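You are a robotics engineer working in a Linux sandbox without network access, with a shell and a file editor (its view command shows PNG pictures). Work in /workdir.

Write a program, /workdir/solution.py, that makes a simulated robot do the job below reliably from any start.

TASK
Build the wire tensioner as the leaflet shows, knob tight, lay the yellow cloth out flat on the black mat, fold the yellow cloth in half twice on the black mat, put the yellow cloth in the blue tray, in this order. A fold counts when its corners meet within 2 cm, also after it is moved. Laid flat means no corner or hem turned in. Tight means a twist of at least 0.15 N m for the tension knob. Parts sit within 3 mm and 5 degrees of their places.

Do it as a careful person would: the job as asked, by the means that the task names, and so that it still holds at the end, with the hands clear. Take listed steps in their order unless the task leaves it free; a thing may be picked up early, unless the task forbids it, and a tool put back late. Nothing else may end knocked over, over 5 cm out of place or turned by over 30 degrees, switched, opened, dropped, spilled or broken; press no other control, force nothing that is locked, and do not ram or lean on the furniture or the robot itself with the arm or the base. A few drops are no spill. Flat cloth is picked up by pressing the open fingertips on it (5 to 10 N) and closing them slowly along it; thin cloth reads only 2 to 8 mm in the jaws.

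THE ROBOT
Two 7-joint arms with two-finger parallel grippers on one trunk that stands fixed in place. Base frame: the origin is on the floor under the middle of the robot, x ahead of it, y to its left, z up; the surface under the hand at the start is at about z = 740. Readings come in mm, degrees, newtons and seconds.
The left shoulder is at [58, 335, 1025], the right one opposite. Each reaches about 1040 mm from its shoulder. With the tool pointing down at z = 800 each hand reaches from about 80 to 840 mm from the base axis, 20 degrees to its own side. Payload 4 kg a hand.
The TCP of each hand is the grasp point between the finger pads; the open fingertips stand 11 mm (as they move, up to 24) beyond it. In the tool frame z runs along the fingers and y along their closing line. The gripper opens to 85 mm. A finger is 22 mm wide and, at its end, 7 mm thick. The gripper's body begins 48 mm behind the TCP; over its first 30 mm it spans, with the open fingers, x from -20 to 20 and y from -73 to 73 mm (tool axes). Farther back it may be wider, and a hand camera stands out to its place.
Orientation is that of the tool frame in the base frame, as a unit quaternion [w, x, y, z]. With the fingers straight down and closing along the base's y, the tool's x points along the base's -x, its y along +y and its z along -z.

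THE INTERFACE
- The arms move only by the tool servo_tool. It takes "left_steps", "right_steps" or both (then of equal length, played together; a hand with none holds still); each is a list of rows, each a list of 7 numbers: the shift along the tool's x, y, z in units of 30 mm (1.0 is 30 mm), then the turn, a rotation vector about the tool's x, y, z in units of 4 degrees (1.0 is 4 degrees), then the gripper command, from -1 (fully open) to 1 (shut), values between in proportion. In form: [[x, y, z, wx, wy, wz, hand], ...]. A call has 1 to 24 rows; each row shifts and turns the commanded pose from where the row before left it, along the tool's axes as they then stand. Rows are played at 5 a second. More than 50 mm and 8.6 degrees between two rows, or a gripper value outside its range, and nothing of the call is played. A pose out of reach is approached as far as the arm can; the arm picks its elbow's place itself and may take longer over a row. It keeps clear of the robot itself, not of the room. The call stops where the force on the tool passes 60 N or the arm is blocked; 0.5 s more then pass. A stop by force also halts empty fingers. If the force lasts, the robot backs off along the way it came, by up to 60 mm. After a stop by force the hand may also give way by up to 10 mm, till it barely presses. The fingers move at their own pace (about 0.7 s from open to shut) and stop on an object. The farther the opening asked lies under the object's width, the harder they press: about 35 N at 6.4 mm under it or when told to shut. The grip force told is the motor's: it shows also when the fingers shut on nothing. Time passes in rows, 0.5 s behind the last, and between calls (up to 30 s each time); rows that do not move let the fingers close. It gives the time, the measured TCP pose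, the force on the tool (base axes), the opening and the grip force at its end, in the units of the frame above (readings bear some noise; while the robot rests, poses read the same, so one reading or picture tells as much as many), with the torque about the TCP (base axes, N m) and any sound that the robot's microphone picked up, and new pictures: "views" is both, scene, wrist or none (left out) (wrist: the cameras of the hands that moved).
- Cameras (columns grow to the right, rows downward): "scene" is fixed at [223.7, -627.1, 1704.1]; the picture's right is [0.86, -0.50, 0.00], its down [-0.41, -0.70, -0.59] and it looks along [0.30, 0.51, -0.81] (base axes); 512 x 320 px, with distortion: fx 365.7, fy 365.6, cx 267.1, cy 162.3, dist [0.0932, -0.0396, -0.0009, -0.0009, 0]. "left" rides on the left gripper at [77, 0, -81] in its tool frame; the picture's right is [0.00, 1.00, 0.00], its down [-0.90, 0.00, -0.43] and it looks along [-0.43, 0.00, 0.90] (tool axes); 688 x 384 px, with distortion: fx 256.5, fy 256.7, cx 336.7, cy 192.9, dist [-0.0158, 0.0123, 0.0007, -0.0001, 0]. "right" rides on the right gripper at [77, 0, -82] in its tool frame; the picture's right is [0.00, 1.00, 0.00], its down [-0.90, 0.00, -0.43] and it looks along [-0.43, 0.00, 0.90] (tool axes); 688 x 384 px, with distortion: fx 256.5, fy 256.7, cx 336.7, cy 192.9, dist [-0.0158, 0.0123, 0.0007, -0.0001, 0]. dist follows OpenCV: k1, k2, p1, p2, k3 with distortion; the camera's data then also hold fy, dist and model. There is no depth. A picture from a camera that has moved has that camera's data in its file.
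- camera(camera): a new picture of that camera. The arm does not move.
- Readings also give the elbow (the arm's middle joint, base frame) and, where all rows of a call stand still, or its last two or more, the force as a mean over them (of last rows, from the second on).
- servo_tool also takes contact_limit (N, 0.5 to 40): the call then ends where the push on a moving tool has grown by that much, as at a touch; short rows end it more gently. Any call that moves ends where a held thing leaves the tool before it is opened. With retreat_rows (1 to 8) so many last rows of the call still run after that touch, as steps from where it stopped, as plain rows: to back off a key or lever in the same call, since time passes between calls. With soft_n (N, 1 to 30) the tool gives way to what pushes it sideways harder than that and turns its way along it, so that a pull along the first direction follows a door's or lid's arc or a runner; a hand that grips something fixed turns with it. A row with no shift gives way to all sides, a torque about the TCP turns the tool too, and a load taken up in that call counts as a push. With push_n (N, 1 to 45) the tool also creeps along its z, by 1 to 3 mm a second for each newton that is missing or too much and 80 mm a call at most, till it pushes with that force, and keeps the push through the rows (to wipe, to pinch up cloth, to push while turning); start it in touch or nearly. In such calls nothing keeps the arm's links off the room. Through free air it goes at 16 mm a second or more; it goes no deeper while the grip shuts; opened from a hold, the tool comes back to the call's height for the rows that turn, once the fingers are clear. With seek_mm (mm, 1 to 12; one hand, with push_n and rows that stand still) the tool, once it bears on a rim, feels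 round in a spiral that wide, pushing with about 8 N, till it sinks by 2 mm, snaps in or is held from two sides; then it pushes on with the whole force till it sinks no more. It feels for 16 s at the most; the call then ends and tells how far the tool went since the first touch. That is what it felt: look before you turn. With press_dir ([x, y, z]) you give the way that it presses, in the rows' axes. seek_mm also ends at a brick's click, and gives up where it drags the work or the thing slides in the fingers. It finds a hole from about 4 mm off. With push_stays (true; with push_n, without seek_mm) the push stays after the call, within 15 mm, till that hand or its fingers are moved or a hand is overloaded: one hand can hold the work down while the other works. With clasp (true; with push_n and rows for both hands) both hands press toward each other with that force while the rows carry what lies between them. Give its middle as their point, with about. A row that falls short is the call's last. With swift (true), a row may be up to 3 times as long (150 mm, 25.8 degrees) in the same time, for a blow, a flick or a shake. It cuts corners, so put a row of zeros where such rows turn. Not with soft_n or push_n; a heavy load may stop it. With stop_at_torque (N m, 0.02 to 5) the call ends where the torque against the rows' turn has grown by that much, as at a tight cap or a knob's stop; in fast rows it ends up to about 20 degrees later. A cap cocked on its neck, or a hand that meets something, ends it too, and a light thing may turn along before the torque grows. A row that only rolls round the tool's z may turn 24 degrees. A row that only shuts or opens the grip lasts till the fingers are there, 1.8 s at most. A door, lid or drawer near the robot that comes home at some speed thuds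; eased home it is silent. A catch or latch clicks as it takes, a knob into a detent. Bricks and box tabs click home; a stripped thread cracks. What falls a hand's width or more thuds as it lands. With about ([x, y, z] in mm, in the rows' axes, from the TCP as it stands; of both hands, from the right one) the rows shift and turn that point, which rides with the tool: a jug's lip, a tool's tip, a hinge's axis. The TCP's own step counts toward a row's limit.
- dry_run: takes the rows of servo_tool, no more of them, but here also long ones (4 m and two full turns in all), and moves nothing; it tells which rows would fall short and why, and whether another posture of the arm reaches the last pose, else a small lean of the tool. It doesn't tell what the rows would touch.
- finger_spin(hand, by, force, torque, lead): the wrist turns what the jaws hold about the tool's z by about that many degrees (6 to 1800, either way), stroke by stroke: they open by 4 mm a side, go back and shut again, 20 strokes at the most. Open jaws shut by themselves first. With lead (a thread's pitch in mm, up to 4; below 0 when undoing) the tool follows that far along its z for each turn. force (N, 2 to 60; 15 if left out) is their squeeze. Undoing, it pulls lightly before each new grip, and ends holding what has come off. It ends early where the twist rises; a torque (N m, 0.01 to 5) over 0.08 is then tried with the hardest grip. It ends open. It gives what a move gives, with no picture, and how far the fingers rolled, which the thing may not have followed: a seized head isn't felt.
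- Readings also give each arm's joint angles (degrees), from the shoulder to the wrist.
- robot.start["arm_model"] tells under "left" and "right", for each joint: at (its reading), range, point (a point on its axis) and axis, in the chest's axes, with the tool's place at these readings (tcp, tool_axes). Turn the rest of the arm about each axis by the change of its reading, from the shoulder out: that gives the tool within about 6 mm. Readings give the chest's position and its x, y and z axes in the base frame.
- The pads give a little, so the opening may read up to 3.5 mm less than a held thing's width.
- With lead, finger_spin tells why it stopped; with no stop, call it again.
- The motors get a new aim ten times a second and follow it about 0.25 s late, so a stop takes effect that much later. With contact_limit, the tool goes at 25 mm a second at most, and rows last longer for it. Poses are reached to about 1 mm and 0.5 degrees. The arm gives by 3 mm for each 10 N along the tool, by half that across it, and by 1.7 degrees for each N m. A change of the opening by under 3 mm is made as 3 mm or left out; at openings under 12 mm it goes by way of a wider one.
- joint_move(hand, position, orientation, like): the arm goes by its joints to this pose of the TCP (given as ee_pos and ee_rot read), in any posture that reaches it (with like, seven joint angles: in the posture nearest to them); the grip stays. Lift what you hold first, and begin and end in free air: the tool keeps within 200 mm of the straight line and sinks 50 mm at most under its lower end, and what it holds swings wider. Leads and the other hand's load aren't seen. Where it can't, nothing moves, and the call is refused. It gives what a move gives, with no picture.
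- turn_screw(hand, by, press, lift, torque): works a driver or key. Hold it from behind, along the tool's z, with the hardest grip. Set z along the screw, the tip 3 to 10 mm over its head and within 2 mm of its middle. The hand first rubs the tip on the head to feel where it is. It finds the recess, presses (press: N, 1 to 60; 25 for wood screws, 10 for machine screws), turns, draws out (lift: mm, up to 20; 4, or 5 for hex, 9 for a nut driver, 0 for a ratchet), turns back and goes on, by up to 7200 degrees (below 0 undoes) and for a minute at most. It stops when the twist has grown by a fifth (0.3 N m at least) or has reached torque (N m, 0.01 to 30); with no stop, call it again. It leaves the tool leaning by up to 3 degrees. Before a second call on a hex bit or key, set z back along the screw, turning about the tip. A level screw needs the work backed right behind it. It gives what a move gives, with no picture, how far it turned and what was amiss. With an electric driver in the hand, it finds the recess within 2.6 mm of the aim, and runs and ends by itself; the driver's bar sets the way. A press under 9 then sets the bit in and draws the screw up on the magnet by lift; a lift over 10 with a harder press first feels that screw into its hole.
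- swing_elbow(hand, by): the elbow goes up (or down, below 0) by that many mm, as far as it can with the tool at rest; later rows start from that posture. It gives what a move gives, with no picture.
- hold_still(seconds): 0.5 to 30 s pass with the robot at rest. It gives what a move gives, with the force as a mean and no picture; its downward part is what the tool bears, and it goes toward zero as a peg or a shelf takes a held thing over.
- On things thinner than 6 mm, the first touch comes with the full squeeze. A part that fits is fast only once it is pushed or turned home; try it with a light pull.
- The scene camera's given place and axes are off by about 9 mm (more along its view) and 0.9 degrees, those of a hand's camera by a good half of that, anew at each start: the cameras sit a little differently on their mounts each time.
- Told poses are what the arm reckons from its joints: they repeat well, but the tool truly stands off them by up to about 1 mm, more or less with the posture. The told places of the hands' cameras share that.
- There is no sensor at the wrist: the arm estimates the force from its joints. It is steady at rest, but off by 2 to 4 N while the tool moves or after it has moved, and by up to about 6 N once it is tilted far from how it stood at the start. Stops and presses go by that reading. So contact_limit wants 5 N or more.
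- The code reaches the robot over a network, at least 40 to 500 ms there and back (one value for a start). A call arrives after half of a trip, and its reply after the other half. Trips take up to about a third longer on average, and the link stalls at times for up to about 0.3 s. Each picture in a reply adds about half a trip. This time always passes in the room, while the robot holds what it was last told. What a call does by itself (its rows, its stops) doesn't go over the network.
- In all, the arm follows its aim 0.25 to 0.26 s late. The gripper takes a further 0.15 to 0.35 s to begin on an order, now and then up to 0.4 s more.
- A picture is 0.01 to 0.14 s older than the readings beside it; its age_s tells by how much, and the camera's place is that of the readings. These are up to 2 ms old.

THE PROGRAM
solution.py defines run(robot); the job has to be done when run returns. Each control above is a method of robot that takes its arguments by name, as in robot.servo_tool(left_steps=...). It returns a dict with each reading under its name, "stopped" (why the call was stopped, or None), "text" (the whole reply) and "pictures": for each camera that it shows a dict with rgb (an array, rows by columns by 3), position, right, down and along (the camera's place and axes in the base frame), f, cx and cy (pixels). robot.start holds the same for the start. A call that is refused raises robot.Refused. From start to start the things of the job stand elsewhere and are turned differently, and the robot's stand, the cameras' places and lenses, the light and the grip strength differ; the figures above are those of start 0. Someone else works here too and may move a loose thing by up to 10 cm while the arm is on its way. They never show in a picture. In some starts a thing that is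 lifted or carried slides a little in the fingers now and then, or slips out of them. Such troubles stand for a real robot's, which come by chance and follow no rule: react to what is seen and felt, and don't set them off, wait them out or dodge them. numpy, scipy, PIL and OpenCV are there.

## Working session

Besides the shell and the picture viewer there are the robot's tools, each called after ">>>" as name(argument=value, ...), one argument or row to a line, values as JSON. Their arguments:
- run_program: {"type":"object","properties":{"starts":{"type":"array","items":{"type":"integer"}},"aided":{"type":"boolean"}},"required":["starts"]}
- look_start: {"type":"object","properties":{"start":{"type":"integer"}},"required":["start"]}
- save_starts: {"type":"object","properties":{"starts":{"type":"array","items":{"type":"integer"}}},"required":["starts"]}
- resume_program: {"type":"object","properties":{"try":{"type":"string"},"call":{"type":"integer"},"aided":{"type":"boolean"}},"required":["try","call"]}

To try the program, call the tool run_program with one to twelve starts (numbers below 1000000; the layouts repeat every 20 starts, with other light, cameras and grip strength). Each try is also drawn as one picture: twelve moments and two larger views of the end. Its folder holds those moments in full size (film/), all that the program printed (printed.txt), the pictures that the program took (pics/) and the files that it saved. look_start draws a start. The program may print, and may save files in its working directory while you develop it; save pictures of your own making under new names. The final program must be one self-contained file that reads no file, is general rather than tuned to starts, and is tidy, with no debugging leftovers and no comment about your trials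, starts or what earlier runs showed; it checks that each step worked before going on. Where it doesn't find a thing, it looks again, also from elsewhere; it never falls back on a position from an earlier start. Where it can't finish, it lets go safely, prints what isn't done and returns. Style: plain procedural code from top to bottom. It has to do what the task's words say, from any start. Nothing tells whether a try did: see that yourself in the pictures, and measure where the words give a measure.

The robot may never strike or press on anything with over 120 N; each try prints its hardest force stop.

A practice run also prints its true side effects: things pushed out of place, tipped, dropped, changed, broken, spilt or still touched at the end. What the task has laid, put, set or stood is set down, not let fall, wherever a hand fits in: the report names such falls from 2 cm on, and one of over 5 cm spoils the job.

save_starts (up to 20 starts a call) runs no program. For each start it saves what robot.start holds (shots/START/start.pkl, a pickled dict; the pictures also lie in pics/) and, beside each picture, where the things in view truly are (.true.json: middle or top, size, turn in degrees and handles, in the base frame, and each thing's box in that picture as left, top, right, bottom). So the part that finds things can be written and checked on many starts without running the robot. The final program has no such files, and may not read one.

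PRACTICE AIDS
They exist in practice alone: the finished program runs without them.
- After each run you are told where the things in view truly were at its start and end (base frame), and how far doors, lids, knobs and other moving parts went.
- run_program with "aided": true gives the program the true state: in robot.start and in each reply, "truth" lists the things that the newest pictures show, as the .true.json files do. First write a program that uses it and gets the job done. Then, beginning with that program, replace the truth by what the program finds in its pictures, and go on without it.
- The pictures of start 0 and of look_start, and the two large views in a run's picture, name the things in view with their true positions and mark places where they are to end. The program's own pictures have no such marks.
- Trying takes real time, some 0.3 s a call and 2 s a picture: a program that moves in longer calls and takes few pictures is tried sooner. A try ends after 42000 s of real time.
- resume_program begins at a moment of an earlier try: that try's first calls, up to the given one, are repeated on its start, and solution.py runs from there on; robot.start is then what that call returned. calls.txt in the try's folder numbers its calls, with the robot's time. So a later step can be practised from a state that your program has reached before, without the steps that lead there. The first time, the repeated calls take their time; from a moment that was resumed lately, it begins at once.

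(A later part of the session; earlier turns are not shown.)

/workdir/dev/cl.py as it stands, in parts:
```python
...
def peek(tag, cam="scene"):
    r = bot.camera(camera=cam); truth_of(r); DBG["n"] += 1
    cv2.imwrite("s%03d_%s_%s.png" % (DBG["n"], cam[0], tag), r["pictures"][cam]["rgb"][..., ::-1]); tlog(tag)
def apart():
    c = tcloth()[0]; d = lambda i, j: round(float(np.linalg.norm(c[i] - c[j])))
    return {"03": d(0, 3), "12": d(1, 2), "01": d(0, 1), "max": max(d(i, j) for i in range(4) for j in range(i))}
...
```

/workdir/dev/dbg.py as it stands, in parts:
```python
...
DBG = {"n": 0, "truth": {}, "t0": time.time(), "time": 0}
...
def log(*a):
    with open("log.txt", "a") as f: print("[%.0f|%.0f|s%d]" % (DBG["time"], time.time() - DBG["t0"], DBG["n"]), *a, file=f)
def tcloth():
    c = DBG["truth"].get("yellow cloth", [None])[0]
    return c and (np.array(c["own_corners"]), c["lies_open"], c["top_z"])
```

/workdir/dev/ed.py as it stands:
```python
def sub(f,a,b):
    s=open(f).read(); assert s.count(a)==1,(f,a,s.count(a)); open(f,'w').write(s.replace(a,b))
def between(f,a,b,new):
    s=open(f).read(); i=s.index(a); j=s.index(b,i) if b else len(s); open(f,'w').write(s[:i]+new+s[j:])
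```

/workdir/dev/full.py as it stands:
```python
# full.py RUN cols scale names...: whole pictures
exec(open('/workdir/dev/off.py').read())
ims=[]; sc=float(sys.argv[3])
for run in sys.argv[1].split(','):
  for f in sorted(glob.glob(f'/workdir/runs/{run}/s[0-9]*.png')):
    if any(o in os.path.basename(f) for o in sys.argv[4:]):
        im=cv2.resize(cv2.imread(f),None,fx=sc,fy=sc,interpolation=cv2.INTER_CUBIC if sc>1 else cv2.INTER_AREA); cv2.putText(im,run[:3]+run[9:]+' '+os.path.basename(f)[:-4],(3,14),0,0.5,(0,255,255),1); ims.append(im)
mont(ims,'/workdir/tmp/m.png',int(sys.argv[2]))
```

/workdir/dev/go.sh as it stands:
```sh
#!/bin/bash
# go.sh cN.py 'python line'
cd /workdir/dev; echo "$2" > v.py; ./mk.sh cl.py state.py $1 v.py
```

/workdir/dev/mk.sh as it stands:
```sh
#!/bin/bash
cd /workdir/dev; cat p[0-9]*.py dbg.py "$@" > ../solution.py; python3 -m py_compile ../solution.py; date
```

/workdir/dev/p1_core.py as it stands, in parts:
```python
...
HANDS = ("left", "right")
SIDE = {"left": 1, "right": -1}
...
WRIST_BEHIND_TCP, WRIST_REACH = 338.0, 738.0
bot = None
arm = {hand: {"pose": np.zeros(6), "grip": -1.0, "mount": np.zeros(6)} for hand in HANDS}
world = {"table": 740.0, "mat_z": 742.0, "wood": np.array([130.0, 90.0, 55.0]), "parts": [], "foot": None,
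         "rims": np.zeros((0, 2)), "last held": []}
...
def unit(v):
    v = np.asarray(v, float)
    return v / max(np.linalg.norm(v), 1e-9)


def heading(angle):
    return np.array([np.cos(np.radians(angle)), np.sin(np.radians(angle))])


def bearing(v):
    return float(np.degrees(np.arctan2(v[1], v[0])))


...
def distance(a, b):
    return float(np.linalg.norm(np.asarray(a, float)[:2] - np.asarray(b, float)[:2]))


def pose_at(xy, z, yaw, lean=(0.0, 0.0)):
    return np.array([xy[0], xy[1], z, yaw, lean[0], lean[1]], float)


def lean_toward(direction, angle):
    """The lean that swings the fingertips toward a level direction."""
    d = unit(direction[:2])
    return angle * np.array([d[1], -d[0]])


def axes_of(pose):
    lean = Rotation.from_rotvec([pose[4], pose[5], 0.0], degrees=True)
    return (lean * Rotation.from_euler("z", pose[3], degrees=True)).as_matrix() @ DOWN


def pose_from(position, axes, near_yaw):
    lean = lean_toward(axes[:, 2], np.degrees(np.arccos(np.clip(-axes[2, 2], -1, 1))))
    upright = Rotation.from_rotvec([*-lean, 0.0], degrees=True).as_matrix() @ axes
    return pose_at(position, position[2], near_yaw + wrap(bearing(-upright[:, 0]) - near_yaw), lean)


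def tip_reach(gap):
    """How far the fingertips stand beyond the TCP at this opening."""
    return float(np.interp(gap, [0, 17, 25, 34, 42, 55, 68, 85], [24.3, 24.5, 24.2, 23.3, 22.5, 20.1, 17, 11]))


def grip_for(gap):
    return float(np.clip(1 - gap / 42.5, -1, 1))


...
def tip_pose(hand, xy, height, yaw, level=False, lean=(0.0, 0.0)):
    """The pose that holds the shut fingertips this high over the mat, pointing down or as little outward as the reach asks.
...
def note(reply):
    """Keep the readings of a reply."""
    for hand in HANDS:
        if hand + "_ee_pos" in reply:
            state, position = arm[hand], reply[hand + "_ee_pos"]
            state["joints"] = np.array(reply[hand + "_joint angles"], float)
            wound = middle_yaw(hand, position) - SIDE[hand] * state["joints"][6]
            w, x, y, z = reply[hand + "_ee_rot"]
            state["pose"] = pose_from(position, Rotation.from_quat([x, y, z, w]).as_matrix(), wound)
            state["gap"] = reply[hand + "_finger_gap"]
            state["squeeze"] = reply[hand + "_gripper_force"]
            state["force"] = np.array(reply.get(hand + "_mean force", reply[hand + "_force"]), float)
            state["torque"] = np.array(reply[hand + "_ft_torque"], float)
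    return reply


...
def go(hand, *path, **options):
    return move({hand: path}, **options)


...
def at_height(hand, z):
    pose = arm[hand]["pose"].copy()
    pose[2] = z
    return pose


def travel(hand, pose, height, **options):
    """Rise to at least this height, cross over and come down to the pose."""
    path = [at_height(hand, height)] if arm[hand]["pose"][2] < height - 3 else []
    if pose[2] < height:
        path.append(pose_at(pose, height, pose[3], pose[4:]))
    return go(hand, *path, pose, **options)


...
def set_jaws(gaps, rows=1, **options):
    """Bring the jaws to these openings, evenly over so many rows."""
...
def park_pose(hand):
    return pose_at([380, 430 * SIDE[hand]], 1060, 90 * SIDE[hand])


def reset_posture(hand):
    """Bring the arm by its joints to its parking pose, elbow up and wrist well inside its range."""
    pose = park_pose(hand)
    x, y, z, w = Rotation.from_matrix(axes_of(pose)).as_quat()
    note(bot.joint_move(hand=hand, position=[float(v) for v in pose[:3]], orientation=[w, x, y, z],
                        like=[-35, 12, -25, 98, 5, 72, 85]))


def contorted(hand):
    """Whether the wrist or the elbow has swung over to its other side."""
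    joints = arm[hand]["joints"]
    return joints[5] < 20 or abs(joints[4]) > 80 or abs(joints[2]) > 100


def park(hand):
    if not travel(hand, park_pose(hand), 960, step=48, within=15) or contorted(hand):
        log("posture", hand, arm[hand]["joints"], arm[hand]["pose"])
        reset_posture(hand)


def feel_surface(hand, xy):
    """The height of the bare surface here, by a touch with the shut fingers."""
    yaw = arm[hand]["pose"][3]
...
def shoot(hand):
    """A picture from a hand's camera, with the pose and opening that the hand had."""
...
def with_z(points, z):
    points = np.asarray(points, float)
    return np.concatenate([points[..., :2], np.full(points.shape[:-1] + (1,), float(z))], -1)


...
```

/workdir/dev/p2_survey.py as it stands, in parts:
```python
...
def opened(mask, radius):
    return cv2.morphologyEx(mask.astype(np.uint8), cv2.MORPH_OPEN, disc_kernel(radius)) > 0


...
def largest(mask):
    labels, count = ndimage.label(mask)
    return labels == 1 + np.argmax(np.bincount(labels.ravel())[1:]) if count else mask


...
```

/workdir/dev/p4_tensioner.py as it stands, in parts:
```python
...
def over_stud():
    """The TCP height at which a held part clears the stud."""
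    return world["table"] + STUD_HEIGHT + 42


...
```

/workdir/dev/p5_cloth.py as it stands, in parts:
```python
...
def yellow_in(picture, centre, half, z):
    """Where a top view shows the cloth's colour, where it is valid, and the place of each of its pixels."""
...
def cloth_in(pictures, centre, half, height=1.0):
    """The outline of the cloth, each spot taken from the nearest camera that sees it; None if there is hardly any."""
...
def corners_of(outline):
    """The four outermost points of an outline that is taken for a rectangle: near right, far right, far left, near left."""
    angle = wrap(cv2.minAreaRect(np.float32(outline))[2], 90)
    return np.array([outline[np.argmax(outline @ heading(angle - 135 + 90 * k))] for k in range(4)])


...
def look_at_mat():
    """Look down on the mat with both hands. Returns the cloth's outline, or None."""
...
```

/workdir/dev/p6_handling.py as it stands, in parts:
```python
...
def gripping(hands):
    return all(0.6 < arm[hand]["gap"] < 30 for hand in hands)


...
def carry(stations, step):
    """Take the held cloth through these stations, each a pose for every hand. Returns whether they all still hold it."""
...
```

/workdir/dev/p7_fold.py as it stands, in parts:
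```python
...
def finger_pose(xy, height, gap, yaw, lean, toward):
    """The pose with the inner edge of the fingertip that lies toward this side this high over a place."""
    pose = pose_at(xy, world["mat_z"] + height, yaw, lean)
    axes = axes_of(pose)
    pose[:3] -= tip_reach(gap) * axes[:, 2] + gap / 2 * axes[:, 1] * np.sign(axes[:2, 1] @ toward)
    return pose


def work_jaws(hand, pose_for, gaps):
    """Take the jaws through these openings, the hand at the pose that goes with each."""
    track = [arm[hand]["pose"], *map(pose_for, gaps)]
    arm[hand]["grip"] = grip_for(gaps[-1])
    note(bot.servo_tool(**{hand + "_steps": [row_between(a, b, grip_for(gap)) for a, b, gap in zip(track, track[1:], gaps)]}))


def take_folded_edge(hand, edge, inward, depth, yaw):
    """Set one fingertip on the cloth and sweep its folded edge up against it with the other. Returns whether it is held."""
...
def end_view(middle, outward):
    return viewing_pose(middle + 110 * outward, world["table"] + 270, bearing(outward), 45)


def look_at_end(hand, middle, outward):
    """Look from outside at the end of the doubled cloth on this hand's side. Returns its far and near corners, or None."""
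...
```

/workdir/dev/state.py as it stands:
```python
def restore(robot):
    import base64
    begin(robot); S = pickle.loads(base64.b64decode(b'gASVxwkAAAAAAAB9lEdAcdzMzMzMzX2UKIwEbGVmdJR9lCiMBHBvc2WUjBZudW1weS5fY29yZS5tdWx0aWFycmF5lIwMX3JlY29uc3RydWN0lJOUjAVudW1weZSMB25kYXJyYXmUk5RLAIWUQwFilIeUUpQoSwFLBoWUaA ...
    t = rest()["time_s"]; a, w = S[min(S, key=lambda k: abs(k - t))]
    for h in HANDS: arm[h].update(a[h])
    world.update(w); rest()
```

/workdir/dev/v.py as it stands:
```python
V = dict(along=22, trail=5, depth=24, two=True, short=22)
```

View /workdir/tmp/m.png

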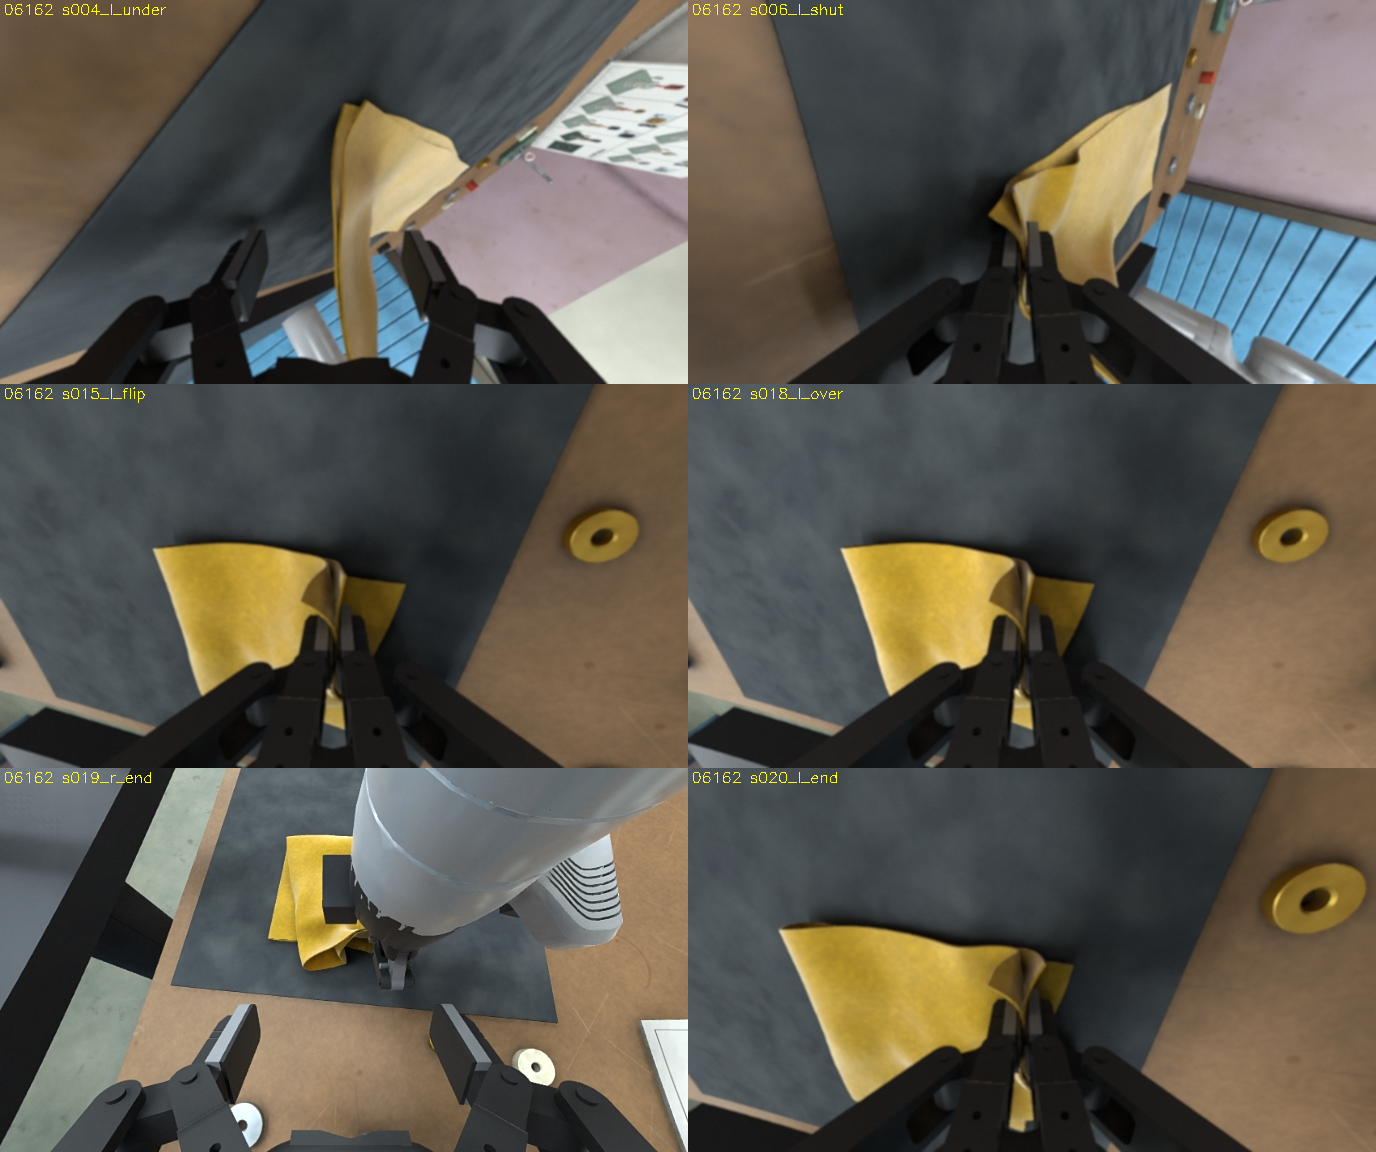

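```bash
cd /workdir/dev; cat > c32.py <<'EOF'
def layers(tag, cam="right"):
    if cam: shoot(cam, tag)
    c = tcloth()[0][ORDER]; R = np.array([[*FAR, 0], [FAR[1], -FAR[0], 0], [0, 0, 1]]); f = lambda v: (v @ R.T).round().astype(int).tolist()
    tip = arm["left"]["pose"][:3] + 24.3 * axes_of(arm["left"]["pose"])[:, 2]
    log(tag, c[0].round().astype(int).tolist(), f(c[1:] - c[0]), "tip", f(c[2:] - tip), "max", apart()["max"], "open", tcloth()[1], "top", tcloth()[2], "gap", [round(arm[h]["gap"], 1) for h in HANDS])
def take_corner(taker, free, creased, along, height=105, tilt=40, depth=24):
    lifter = HANDS[taker == "left"]
    far = unit(free - creased); inward = heading(bearing(far) - 90 * SIDE[taker]); yaw = bearing(far) + 90 * SIDE[lifter]
    top = creased + 45 * far + 22 * inward
    raised = tip_pose(lifter, top + 12 * inward, height, yaw, lean=lean_toward(far, 25) + lean_toward(inward, -20))
    park(taker)
    log("edge", take_folded_edge(lifter, creased + 12 * inward, far, 22, yaw), arm[lifter]["gap"]); carry([{lifter: raised}], 12)
    seen = look_at_end(taker, free - 30 * far - 20 * inward, -inward); layers("raised", None); log(seen)
    corner = with_z(seen[0], world["mat_z"] + 3)
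    hem = unit(with_z(top, world["mat_z"] + height) - corner)
    fingers = unit([*inward, -np.tan(np.radians(tilt))])
    closing = unit(np.cross(hem, fingers)); yaw = bearing(far) + 180 * SIDE[taker]
    axes = np.column_stack([np.cross(closing, fingers), closing, fingers])
    def pose_for(gap, depth=28):
        return pose_from(corner + 75 * hem - 12 * SIDE[taker] * closing + (depth - tip_reach(gap)) * fingers, axes, yaw)
    arm[taker]["grip"] = grip_for(70)
    log(pose_for(70), go(taker, pose_for(70, -65), pose_for(70, -30)), go(taker, pose_for(70), step=8))
    work_jaws(taker, pose_for, [60, 50, 40, 30, 30])
    spot, lean = seen[0] - along * far + depth * inward, lean_toward(inward, 90 - tilt)
    go(taker, finger_pose(spot, 10, 30, yaw, lean, -inward), step=6); layers("slid", taker)
    work_jaws(taker, lambda gap: finger_pose(spot, 10, gap, yaw, lean, -inward), [20, 10, 0, 0, 0]); layers("shut", taker)
    return gripping(HANDS)
def corner_below(tip, far, way):
    yellow, _, places = yellow_in(shoot("left", "over"), tip + 30 * way, 80, world["mat_z"] + 2)
    points = places[opened(yellow, 1) & ((places - tip) @ way > 18)]
    return points[np.argmax(points @ (far + way))]
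def run(robot):
    global ORDER, FAR
    restore(robot); log("V", V)
    outline = cloth_in([shoot(h) for h in HANDS], world["mat"]["middle"], 330); corners = corners_of(outline)
    FAR = unit(corners[1] - corners[0]); ORDER = {229: [1, 0, 3, 2], 261: [2, 3, 0, 1], 439: [2, 3, 0, 1], 460: [1, 0, 3, 2], 263: [1, 0, 3, 2]}
    ORDER = ORDER[min(ORDER, key=lambda t: abs(t + 1.6 - DBG["time"]))]
    along, depth = V["along"], V["depth"]
    take_corner("left", corners[2], corners[3], along, depth=depth)
    span = distance(*corners[1:3]) - 40; creased, free = corners[:2]
    far = unit(free - creased); way, middle, yaw = heading(bearing(far) - 90), (free + creased) / 2, bearing(far) + 180
    goal = free - (along + 10) * far - 36 * way
    if V["two"]:
        other = goal - V["apart"] * far + V["lead"] * way
        for back, height, lean, rheight in V["path"]:
            carry([{"left": tip_pose("left", goal - back * span * way, height, yaw, lean=lean_toward(way, lean)),
                    "right": tip_pose("right", other - back * span * way, rheight, yaw - 270, lean=lean_toward(way, -25) + lean_toward(far, 25))}], 15); layers("flip", "right")
        peek("held")
        set_jaws({"right": 35}); layers("let"); go("right", at_height("right", arm["right"]["pose"][2] + 60)); layers("up"); park("right")
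    else:
        set_jaws({"right": 30}); go("right", at_height("right", arm["right"]["pose"][2] + 60)); park("right")
        arm["right"]["grip"] = -1.0; travel("right", end_view(middle - 60 * far, way), over_stud(), step=48, within=15)
        for back, height, lean, side in V["path"]:
            carry([{"left": tip_pose("left", goal - back * span * way - side * far, height, yaw, lean=lean_toward(way, lean))}], 15); layers("flip")
    arm["right"]["grip"] = -1.0; travel("right", end_view(middle - 60 * far, way), over_stud(), step=48, within=15)
    tip = (arm["left"]["pose"][:3] + 24.3 * axes_of(arm["left"]["pose"])[:, 2])[:2]
    seen = corner_below(tip, far, way); layers("over"); log("end", seen)
    goal, lean = seen - (along + 11) * far - V["short"] * way, lean_toward(way, -12)
    carry([{"left": tip_pose("left", goal - back * way, height, yaw, lean=lean)} for back, height in ((5, 25), (0, 9))], 10)
    layers("end"); shoot("left", "end")
    work_jaws("left", lambda gap: finger_pose(goal, 13, gap, yaw, lean, -way), [10, 20, 30, 40, 40]); layers("open", "left")
    go("left", *(finger_pose(goal + on * way, height, 40, yaw, lean, -way) for on, height in ((20, 27), (25, 70))), step=10)
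    layers("off")
    look_at_mat(); layers("FOLD2", None)
EOF
./go.sh c32.py 'V = dict(along=22, depth=24, two=True, short=38, apart=80, lead=22, path=((0.85,70,5,85),(0.68,90,-20,95),(0.42,100,-25,105),(0.2,70,-15,80),(0.04,42,-12,52)))'
```

```text
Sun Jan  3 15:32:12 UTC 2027
```

>>> resume_program(
  try="048_start62",
  call=100,
  aided=true,
)

```text
start 62: the program crashed; ended at 276 s after 36 calls; force stops 0; side effects: tn cloth is still touched; picture: runs/062_start62/film.png
truly, at the start (base frame, mm): tensioner foot middle [730.0, -352.0, 791.0], turned -84.0 degrees; pressure disc middle [565.0, -306.0, 744.0], turned -170.0 degrees; felt pad middle [549.0, -450.0, 745.0], turned -151.0 degrees; felt pad middle [720.0, -216.0, 745.0], turned -149.0 degrees; pressure disc middle [447.0, -293.0, 744.0], turned -89.0 degrees; buffer sleeve middle [615.0, -361.0, 751.0], turned -172.0 degrees; thrust collar middle [632.0, -200.0, 744.0], turned -26.0 degrees; tension knob middle [371.0, -294.0, 748.0], turned -21.0 degrees; yellow cloth middle [722.0, 377.0, 760.0], its own corners [[750.0, 453.0, 781.0], [636.0, 443.0, 745.0], [669.0, 293.0, 776.0], [785.0, 308.0, 745.0]], 25% lying open; black mat top [545.0, 50.0, 742.0], turned -90.0 degrees; tray top [473.0, 447.0, 744.0], turned -84.0 degrees; blue tray middle [473.0, 447.0, 752.0], turned -84.0 degrees
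truly, at the end (base frame, mm): tensioner foot middle [730.0, -352.0, 791.0], turned -84.0 degrees; pressure disc middle [565.0, -306.0, 744.0], turned -170.0 degrees; felt pad middle [549.0, -450.0, 745.0], turned -151.0 degrees; felt pad middle [720.0, -216.0, 745.0], turned -149.0 degrees; pressure disc middle [447.0, -293.0, 744.0], turned -89.0 degrees; buffer sleeve middle [615.0, -361.0, 751.0], turned -172.0 degrees; thrust collar middle [632.0, -200.0, 744.0], turned -26.0 degrees; tension knob middle [371.0, -294.0, 748.0], turned -21.0 degrees; yellow cloth middle [516.0, -33.0, 755.0], its own corners [[586.0, -111.0, 744.0], [583.0, -101.0, 743.0], [587.0, -61.0, 812.0], [597.0, -75.0, 805.0]], 26% lying open; black mat top [545.0, 50.0, 742.0], turned -90.0 degrees; tray top [473.0, 447.0, 744.0], turned -84.0 degrees
Traceback (most recent call last):
  File "solution.py", line 1983, in run
    set_jaws({"right": 35}); layers("let"); go("right", at_height("right", arm["right"]["pose"][2] + 60)); layers("up"); park("right")
                                                                                                                         ~~~~^^^^^^^^^
  File "solution.py", line 265, in park
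    reset_posture(hand)
    ~~~~~~~~~~~~~^^^^^^
  File "solution.py", line 252, in reset_posture
    note(bot.joint_move(hand=hand, position=[float(v) for v in pose[:3]], orientation=[w, x, y, z],
         ~~~~~~~~~~~~~~^^^^^^^^^^^^^^^^^^^^^^^^^^^^^^^^^^^^^^^^^^^^^^^^^^^^^^^^^^^^^^^^^^^^^^^^^^^^
Refused: it found no way there; nothing moved
```

```bash
cd /workdir/dev; cat ../runs/062_start62/log.txt | cut -c1-260; python3 full.py 062_start62 3 0.75 flip held let up
```

```text
[231|1|s0] V {'along': 22, 'depth': 24, 'two': True, 'short': 38, 'apart': 80, 'lead': 22, 'path': ((0.85, 70, 5, 85), (0.68, 90, -20, 95), (0.42, 100, -25, 105), (0.2, 70, -15, 80), (0.04, 42, -12, 52))}
[242|17|s2] edge True 6.7
[246|32|s3] raised [592, -106, 743] [[3, 10, 2], [-29, -331, 4], [-36, -334, 0]] tip [[17, 107, -133], [11, 104, -137]] max 347 open 0.47 top 852.0 gap [85.2, 1.9]
[246|32|s3] [array([528.7, 217.8]), array([459.2, 169. ])]
[253|51|s3] [470.3 198.1 783.7 227.5 -49.9  -3.5] True True
[257|63|s4] slid [592, -106, 743] [[3, 10, 2], [-20, -327, 12], [-28, -333, 9]] tip [[34, -31, -6], [25, -37, -9]] max 344 open 0.47 top 852.0 gap [30.5, 1.9]
[258|69|s5] shut [590, -99, 743] [[4, 9, 2], [-17, -314, 21], [-30, -324, 13]] tip [[35, -18, 10], [22, -27, 2]] max 335 open 0.46 top 850.0 gap [2.4, 1.9]
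[260|78|s6] flip [583, -101, 743] [[2, 9, 2], [18, -276, 88], [7, -290, 90]] tip [[36, -1, 20], [25, -15, 22]] max 312 open 0.43 top 844.0 gap [2.4, 1.9]
[262|85|s7] flip [583, -101, 743] [[2, 10, 2], [17, -212, 110], [8, -225, 119]] tip [[35, 9, 18], [26, -4, 27]] max 263 open 0.37 top 867.0 gap [2.4, 1.9]
[264|93|s8] flip [583, -101, 743] [[2, 10, 2], [17, -135, 118], [7, -148, 128]] tip [[36, 11, 17], [26, -2, 27]] max 202 open 0.31 top 875.0 gap [2.4, 1.9]
[266|100|s9] flip [583, -101, 743] [[2, 10, 1], [18, -69, 88], [9, -85, 97]] tip [[36, 9, 18], [27, -6, 27]] max 135 open 0.27 top 847.0 gap [2.4, 1.9]
[268|107|s10] flip [583, -101, 743] [[2, 10, 1], [18, -24, 62], [8, -39, 69]] tip [[36, 8, 19], [26, -7, 26]] max 84 open 0.25 top 821.0 gap [2.4, 1.9]
[268|108|s11] held [[586, -111, 744], [583, -101, 743], [587, -61, 812], [598, -75, 804]] 0.25 821.0 [2.4, 1.9]
[270|112|s12] let [583, -101, 743] [[2, 10, 1], [18, -24, 62], [8, -39, 69]] tip [[36, 8, 19], [26, -7, 26]] max 84 open 0.26 top 819.0 gap [2.4, 35.3]
[271|118|s13] up [583, -101, 743] [[2, 10, 1], [18, -24, 62], [8, -39, 69]] tip [[36, 8, 19], [26, -7, 26]] max 84 open 0.26 top 819.0 gap [2.4, 35.3]
[276|132|s13] posture right [ 40.8   5.2  64.1 101.  175.5 -76.7 -65.6] [ 380.1 -430.  1061.2  -89.8   -0.3   -0. ]
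```

View /workdir/tmp/m.png

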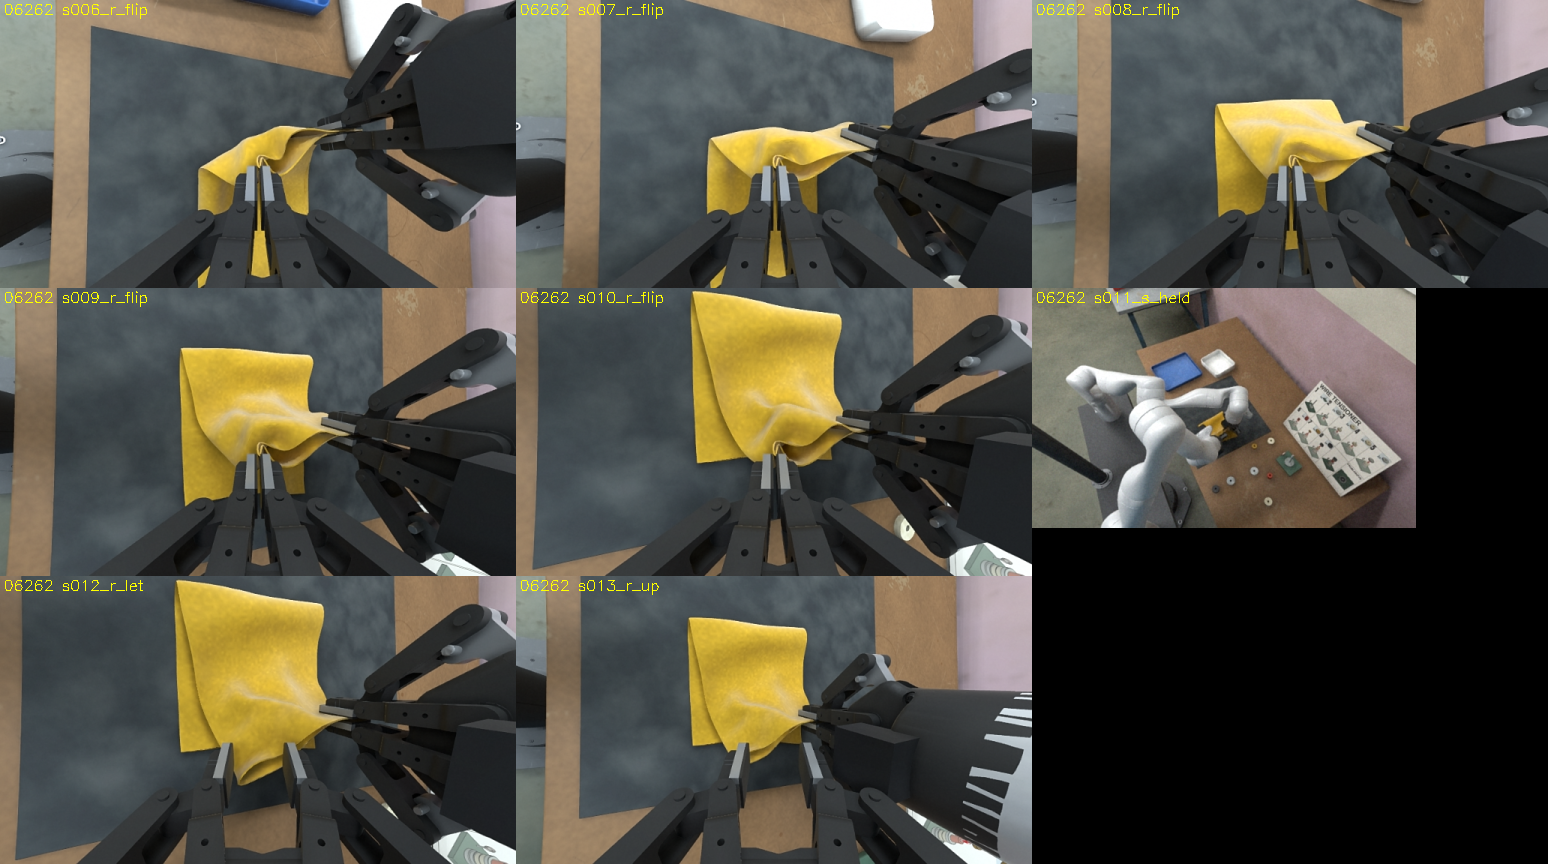

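```bash
cd /workdir/dev; mkdir -p old/ctx10; cp p[1-7]*.py old/ctx10/; cat ed.py; python3 - <<'EOF'
exec(open('/workdir/dev/ed.py').read())
between('p1_core.py','def reset_posture(hand):','def contorted(hand):','''def reset_posture(hand):
    """Bring the arm by its joints to its parking pose, elbow up and wrist well inside its range.

    Where it finds no way, the hand first goes in line with the forearm, from where the wrist can bend to either side."""
    pose = park_pose(hand)
    x, y, z, w = Rotation.from_matrix(axes_of(pose)).as_quat()
    for _ in range(3):
        try:
            note(bot.joint_move(hand=hand, position=[float(v) for v in pose[:3]], orientation=[w, x, y, z],
                                like=[-35, 12, -25, 98, 5, 72, 85]))
            return
        except bot.Refused:
            here = arm[hand]["pose"]
            wrist = here[:3] - WRIST_BEHIND_TCP * axes_of(here)[:, 2]
            forearm = unit(wrist - arm[hand]["elbow"])
            straight = pose_at(wrist, wrist[2], here[3], lean_toward(forearm, min(np.degrees(np.arccos(-forearm[2])), 85)))
            straight[:3] += WRIST_BEHIND_TCP * axes_of(straight)[:, 2]
            go(hand, straight, step=48, within=15)
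            log("straight", arm[hand]["joints"], arm[hand]["pose"])


''')
sub('p1_core.py','''            state["gap"] =''','''            state["elbow"] = np.array(reply[hand + "_elbow"], float)
            state["gap"] =''')
s=open('c32.py').read()
s=s.replace('''for back, height, lean, rheight in V["path"]:''','''for back, height, lean, rheight, apart_, rway, rfar in V["path"]:
            other = goal - apart_ * far + V["lead"] * way''').replace('''        other = goal - V["apart"] * far + V["lead"] * way\n''','').replace('lean_toward(way, -25) + lean_toward(far, 25))}], 15); layers("flip", "right")','lean_toward(way, rway) + lean_toward(far, rfar))}], 15); layers("flip", "right"); log(arm["right"]["joints"], arm["left"]["pose"])').replace('        peek("held")\n','')
s+='''    if V.get("wrist"):
        park("left"); travel("right", tip_pose("right", (440, -100), 70, -80, lean=lean_toward(way, -28) + lean_toward(far, 28)), 900); log(arm["right"]["joints"])
        park("right"); log(arm["right"]["joints"], arm["right"]["pose"])
'''
open('c32.py','w').write(s)
EOF
./go.sh c32.py 'V = dict(along=22, depth=24, two=True, short=38, lead=18, wrist=1, path=((0.85,70,5,85,85,-25,22),(0.68,90,-20,95,85,-22,20),(0.42,100,-25,105,85,-18,16),(0.2,65,-15,72,88,-12,12),(0.03,26,-12,30,96,-8,10)))'
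```

```text
def sub(f,a,b):
    s=open(f).read(); assert s.count(a)==1,(f,a,s.count(a)); open(f,'w').write(s.replace(a,b))
def between(f,a,b,new):
    s=open(f).read(); i=s.index(a); j=s.index(b,i) if b else len(s); open(f,'w').write(s[:i]+new+s[j:])
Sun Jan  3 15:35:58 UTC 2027
```

>>> resume_program(
  try="048_start62",
  call=100,
  aided=true,
)

```text
start 62: the program crashed; ended at 284 s after 42 calls; force stops 0; side effects: tn cloth is still touched; picture: runs/063_start62/film.png
truly, at the start (base frame, mm): tensioner foot middle [730.0, -352.0, 791.0], turned -84.0 degrees; pressure disc middle [565.0, -306.0, 744.0], turned -170.0 degrees; felt pad middle [549.0, -450.0, 745.0], turned -151.0 degrees; felt pad middle [720.0, -216.0, 745.0], turned -149.0 degrees; pressure disc middle [447.0, -293.0, 744.0], turned -89.0 degrees; buffer sleeve middle [615.0, -361.0, 751.0], turned -172.0 degrees; thrust collar middle [632.0, -200.0, 744.0], turned -26.0 degrees; tension knob middle [371.0, -294.0, 748.0], turned -21.0 degrees; yellow cloth middle [722.0, 377.0, 760.0], its own corners [[750.0, 453.0, 781.0], [636.0, 443.0, 745.0], [669.0, 293.0, 776.0], [785.0, 308.0, 745.0]], 25% lying open; black mat top [545.0, 50.0, 742.0], turned -90.0 degrees; tray top [473.0, 447.0, 744.0], turned -84.0 degrees; blue tray middle [473.0, 447.0, 752.0], turned -84.0 degrees
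truly, at the end (base frame, mm): tensioner foot middle [730.0, -352.0, 791.0], turned -84.0 degrees; pressure disc middle [565.0, -306.0, 744.0], turned -170.0 degrees; felt pad middle [720.0, -216.0, 745.0], turned -149.0 degrees; pressure disc middle [447.0, -293.0, 744.0], turned -89.0 degrees; thrust collar middle [632.0, -200.0, 744.0], turned -26.0 degrees; tension knob middle [371.0, -294.0, 748.0], turned -21.0 degrees; yellow cloth middle [535.0, -79.0, 749.0], its own corners [[588.0, -112.0, 744.0], [585.0, -102.0, 743.0], [629.0, -139.0, 778.0], [638.0, -152.0, 775.0]], 32% lying open; black mat top [545.0, 50.0, 742.0], turned -90.0 degrees; tray top [473.0, 447.0, 744.0], turned -84.0 degrees; tensioner leaflet middle [932.0, -369.0, 873.0], turned -90.0 degrees
Traceback (most recent call last):
  File "solution.py", line 2008, in run
    work_jaws("left", lambda gap: finger_pose(goal, 13, gap, yaw, lean, -way), [10, 20, 30, 40, 40]); layers("open", "left")
    ~~~~~~~~~^^^^^^^^^^^^^^^^^^^^^^^^^^^^^^^^^^^^^^^^^^^^^^^^^^^^^^^^^^^^^^^^^^^^^^^^^^^^^^^^^^^^^^^
  File "solution.py", line 1626, in work_jaws
    note(bot.servo_tool(**{hand + "_steps": [row_between(a, b, grip_for(gap)) for a, b, gap in zip(track, track[1:], gaps)]}))
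         ~~~~~~~~~~~~~~^^^^^^^^^^^^^^^^^^^^^^^^^^^^^^^^^^^^^^^^^^^^^^^^^^^^^^^^^^^^^^^^^^^^^^^^^^^^^^^^^^^^^^^^^^^^^^^^^^^^^^
Refused: row 1 steps farther than a row can; nothing moved
```

```bash
cd /workdir/dev; cat ../runs/063_start62/log.txt | cut -c1-260 | tail -n +7; python3 full.py 063_start62 3 0.75 s010 let up over end open off at_mat
```

```text
[259|51|s5] shut [592, -96, 743] [[3, 8, 2], [-27, -308, 27], [-39, -325, 9]] tip [[36, -8, 17], [24, -25, -1]] max 336 open 0.47 top 850.0 gap [2.9, 1.9]
[261|58|s6] flip [585, -100, 743] [[2, 9, 2], [18, -275, 85], [12, -285, 86]] tip [[38, -1, 18], [32, -12, 19]] max 306 open 0.43 top 841.0 gap [2.4, 1.9]
[261|58|s6] [ 41.   36.5 -10.3 107.9  36.5   3.4  12.3] [537.4 172.1 834.6 185.9  -4.5  -0.3]
[263|66|s7] flip [585, -100, 743] [[2, 9, 2], [17, -216, 107], [10, -226, 114]] tip [[37, 6, 16], [30, -4, 23]] max 261 open 0.37 top 863.0 gap [2.4, 1.9]
[263|66|s7] [ 29.6  34.4 -20.  109.4  36.8  10.3  17.8] [543.  110.7 857.  186.2  19.8   2.1]
[266|75|s8] flip [585, -100, 743] [[2, 9, 2], [18, -136, 118], [11, -148, 126]] tip [[37, 9, 15], [30, -3, 23]] max 200 open 0.31 top 873.0 gap [2.4, 1.9]
[266|75|s8] [ 11.8  33.  -33.6 111.   33.2  19.8  29.3] [552.6  32.1 868.1 186.   24.2   3. ]
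[268|82|s9] flip [585, -100, 743] [[2, 9, 1], [19, -72, 80], [11, -85, 87]] tip [[37, 6, 15], [30, -6, 22]] max 128 open 0.28 top 836.0 gap [2.4, 2.4]
[268|82|s9] [  8.4  34.9 -32.3 112.2  34.6  23.8  33. ] [559.  -30.1 831.  186.5  15.9   2.3]
[270|90|s10] flip [585, -100, 743] [[2, 9, 2], [16, -19, 40], [10, -36, 46]] tip [[36, 9, 16], [30, -8, 22]] max 64 open 0.26 top 796.0 gap [2.4, 2.4]
[270|90|s10] [  7.9  37.5 -26.8 115.4  38.4  20.7  33.2] [562.7 -78.8 790.9 186.1  12.4   1.1]
[271|96|s11] let [585, -100, 743] [[2, 9, 1], [17, -18, 45], [11, -35, 51]] tip [[37, 9, 16], [30, -8, 22]] max 67 open 0.26 top 801.0 gap [2.4, 35.3]
[274|103|s12] up [585, -100, 743] [[2, 9, 1], [16, -18, 43], [10, -35, 49]] tip [[37, 10, 15], [30, -7, 21]] max 66 open 0.26 top 800.0 gap [2.4, 34.8]
[280|123|s14] over [585, -100, 743] [[2, 9, 2], [13, -17, 43], [6, -33, 49]] tip [[36, 9, 16], [30, -6, 22]] max 63 open 0.26 top 798.0 gap [2.4, 85.2]
[280|123|s14] end [ 639.4 -186.3]
[284|133|s15] end [585, -102, 743] [[2, 10, 1], [48, 55, 32], [40, 41, 35]] tip [[35, 4, 21], [27, -10, 24]] max 80 open 0.32 top 782.0 gap [2.4, 85.2]
```

View /workdir/tmp/m.png

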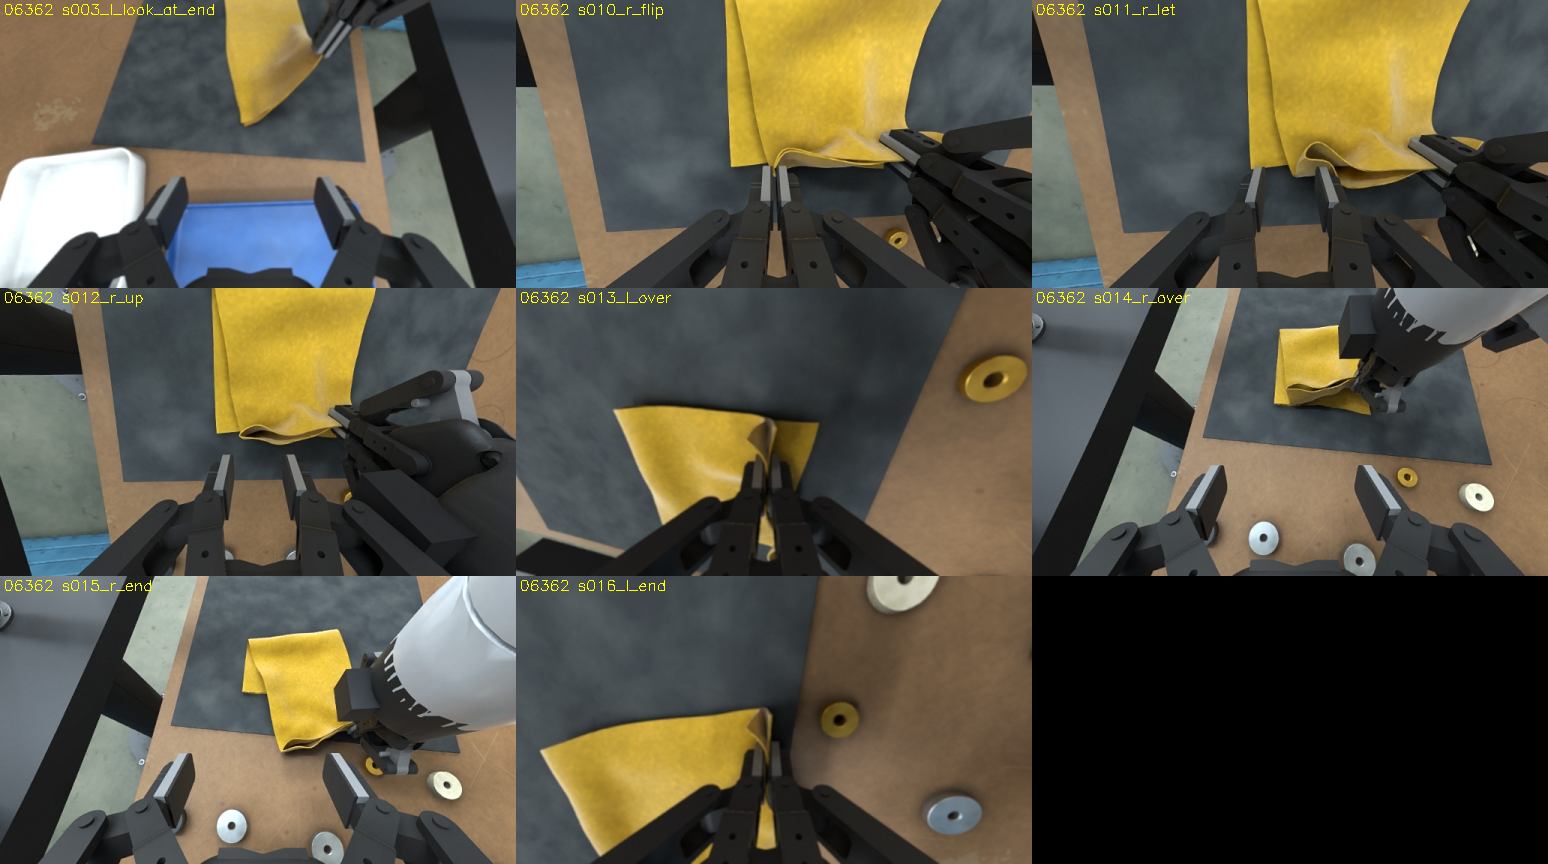

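```bash
cd /workdir/dev; python3 - <<'EOF'
exec(open('/workdir/dev/ed.py').read())
sub('c32.py','points = places[opened(yellow, 1) & ((places - tip) @ way > 18)]','points = places[largest(opened(yellow, 1) & ((places - tip) @ way > 18))]')
EOF
grep -n "def largest" -A6 p2_survey.py p3_parts.py | head -12
./go.sh c32.py 'V = dict(along=22, depth=24, two=True, short=38, lead=18, wrist=1, path=((0.85,70,5,85,85,-20,16),(0.68,90,-20,95,85,-20,14),(0.42,100,-25,105,88,-16,12),(0.2,65,-15,72,94,-12,10),(0.03,26,-12,26,104,-8,8)))'
```

```text
p2_survey.py:25:def largest(mask):
p2_survey.py-26-    labels, count = ndimage.label(mask)
p2_survey.py-27-    return labels == 1 + np.argmax(np.bincount(labels.ravel())[1:]) if count else mask
p2_survey.py-28-
p2_survey.py-29-
p2_survey.py-30-def rectangle_of(mask, origin, scale):
p2_survey.py-31-    """The smallest rectangle round a mask of a top view: middle, sides, and the bearing of its first side (within 45)."""
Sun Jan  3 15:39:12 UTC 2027
```

>>> resume_program(
  try="048_start62",
  call=100,
  aided=true,
)

```text
start 62: the program crashed; ended at 289 s after 44 calls; force stops 0; side effects: tn cloth is still touched; picture: runs/064_start62/film.png
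truly, at the start (base frame, mm): tensioner foot middle [730.0, -352.0, 791.0], turned -84.0 degrees; pressure disc middle [565.0, -306.0, 744.0], turned -170.0 degrees; felt pad middle [549.0, -450.0, 745.0], turned -151.0 degrees; felt pad middle [720.0, -216.0, 745.0], turned -149.0 degrees; pressure disc middle [447.0, -293.0, 744.0], turned -89.0 degrees; buffer sleeve middle [615.0, -361.0, 751.0], turned -172.0 degrees; thrust collar middle [632.0, -200.0, 744.0], turned -26.0 degrees; tension knob middle [371.0, -294.0, 748.0], turned -21.0 degrees; yellow cloth middle [722.0, 377.0, 760.0], its own corners [[750.0, 453.0, 781.0], [636.0, 443.0, 745.0], [669.0, 293.0, 776.0], [785.0, 308.0, 745.0]], 25% lying open; black mat top [545.0, 50.0, 742.0], turned -90.0 degrees; tray top [473.0, 447.0, 744.0], turned -84.0 degrees; blue tray middle [473.0, 447.0, 752.0], turned -84.0 degrees
truly, at the end (base frame, mm): tensioner foot middle [730.0, -352.0, 791.0], turned -84.0 degrees; pressure disc middle [565.0, -306.0, 744.0], turned -170.0 degrees; felt pad middle [720.0, -216.0, 745.0], turned -149.0 degrees; pressure disc middle [447.0, -293.0, 744.0], turned -89.0 degrees; buffer sleeve middle [615.0, -361.0, 751.0], turned -172.0 degrees; thrust collar middle [632.0, -200.0, 744.0], turned -26.0 degrees; tension knob middle [371.0, -294.0, 748.0], turned -21.0 degrees; yellow cloth middle [533.0, -85.0, 748.0], its own corners [[591.0, -110.0, 744.0], [588.0, -101.0, 743.0], [614.0, -160.0, 782.0], [616.0, -161.0, 779.0]], 34% lying open; black mat top [545.0, 50.0, 742.0], turned -90.0 degrees; tensioner leaflet middle [932.0, -369.0, 873.0], turned -90.0 degrees
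Traceback (most recent call last):
  File "solution.py", line 2008, in run
    work_jaws("left", lambda gap: finger_pose(goal, 13, gap, yaw, lean, -way), [10, 20, 30, 40, 40]); layers("open", "left")
    ~~~~~~~~~^^^^^^^^^^^^^^^^^^^^^^^^^^^^^^^^^^^^^^^^^^^^^^^^^^^^^^^^^^^^^^^^^^^^^^^^^^^^^^^^^^^^^^^
  File "solution.py", line 1626, in work_jaws
    note(bot.servo_tool(**{hand + "_steps": [row_between(a, b, grip_for(gap)) for a, b, gap in zip(track, track[1:], gaps)]}))
         ~~~~~~~~~~~~~~^^^^^^^^^^^^^^^^^^^^^^^^^^^^^^^^^^^^^^^^^^^^^^^^^^^^^^^^^^^^^^^^^^^^^^^^^^^^^^^^^^^^^^^^^^^^^^^^^^^^^^
Refused: row 1 steps farther than a row can; nothing moved
```

```bash
cd /workdir/dev; cat ../runs/064_start62/log.txt | cut -c1-200 | tail -n +7; python3 full.py 064_start62 3 0.75 s010 let _up r_over _end. open off at_mat
```

```text
[260|78|s5] shut [593, -94, 743] [[5, 7, 2], [-37, -315, 23], [-36, -317, 18]] tip [[28, -15, 14], [29, -17, 9]] max 327 open 0.46 top 852.0 gap [3.6, 1.9]
[262|84|s6] flip [587, -100, 743] [[4, 7, 2], [6, -274, 91], [6, -276, 91]] tip [[28, 0, 21], [28, -2, 21]] max 297 open 0.42 top 843.0 gap [3.1, 1.9]
[262|84|s6] [ 33.2  39.9 -22.5  98.6  29.2  20.1  22.9] [537.  171.9 836.7 186.   -5.2  -0.7]
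[264|91|s7] flip [587, -100, 743] [[4, 7, 2], [6, -218, 111], [8, -219, 113]] tip [[27, 8, 19], [28, 7, 21]] max 253 open 0.37 top 861.0 gap [3.1, 1.9]
[264|91|s7] [ 21.9  37.2 -28.7 103.9  27.1  20.   29.1] [543.9 115.3 858.1 185.5  19.4   2.1]
[268|102|s7] short [(array([551.,  31., 867., 186.,  25.,   3.]), array([555.,  40., 867., 185.,  23.,   2.]), array([ 36.,  58.,  -9.,  51.,  23.,  89., -50.])), (array([460.,   7., 872., -84.,  17.,
[268|103|s8] flip [587, -100, 743] [[4, 7, 2], [10, -143, 119], [11, -144, 122]] tip [[27, 9, 18], [28, 8, 21]] max 193 open 0.3 top 870.0 gap [3.1, 1.9]
[268|103|s8] [  9.6  34.5 -34.4 107.4  24.4  25.2  37.3] [554.8  39.6 866.6 184.8  22.8   2.2]
[270|109|s8] short [(array([557., -30., 832., 186.,  15.,   2.]), array([565., -28., 834., 185.,  13.,   0.]), array([ 35.,  61., -16.,  48.,  24.,  83., -54.])), (array([461., -57., 839., -84.,  13.,
[270|110|s9] flip [587, -100, 743] [[4, 7, 2], [14, -74, 90], [15, -76, 92]] tip [[28, 6, 22], [29, 4, 24]] max 123 open 0.26 top 840.0 gap [3.1, 1.9]
[270|110|s9] [  4.2  35.6 -33.5 110.   25.5  26.3  41.8] [565.  -27.5 834.5 185.2  13.2   0.3]
[273|120|s9] short [(array([562., -80., 793., 186.,  12.,   1.]), array([552., -92., 782., 188.,  17.,   3.]), array([ 39.,  80., -43.,  22.,  50.,  99., -62.])), (array([ 457., -107.,  793.,  -84.,  
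[273|121|s10] flip [588, -98, 743] [[2, 8, 1], [-14, -10, 37], [-16, -11, 41]] tip [[21, 7, 21], [19, 6, 25]] max 48 open 0.25 top 784.0 gap [3.1, 1.9]
[273|121|s10] [ 13.5  38.2 -25.4 111.7  34.1  27.1  39.1] [552.2 -91.6 781.9 188.   16.7   2.5]
[275|128|s11] let [588, -98, 743] [[2, 8, 1], [-14, -10, 37], [-16, -11, 41]] tip [[21, 7, 22], [19, 7, 26]] max 48 open 0.25 top 784.0 gap [3.1, 34.8]
[279|140|s12] up [588, -98, 743] [[2, 8, 1], [-14, -10, 37], [-16, -11, 41]] tip [[21, 7, 22], [19, 7, 26]] max 48 open 0.25 top 784.0 gap [3.1, 34.8]
[285|160|s14] over [588, -98, 743] [[2, 8, 1], [-14, -10, 37], [-16, -11, 41]] tip [[21, 7, 22], [19, 7, 26]] max 48 open 0.25 top 784.0 gap [3.1, 85.2]
[285|160|s14] end [ 634.8 -193.9]
[288|170|s15] end [588, -101, 743] [[2, 9, 1], [22, 63, 36], [20, 61, 39]] tip [[18, 3, 25], [16, 2, 28]] max 75 open 0.34 top 782.0 gap [3.1, 85.2]
```

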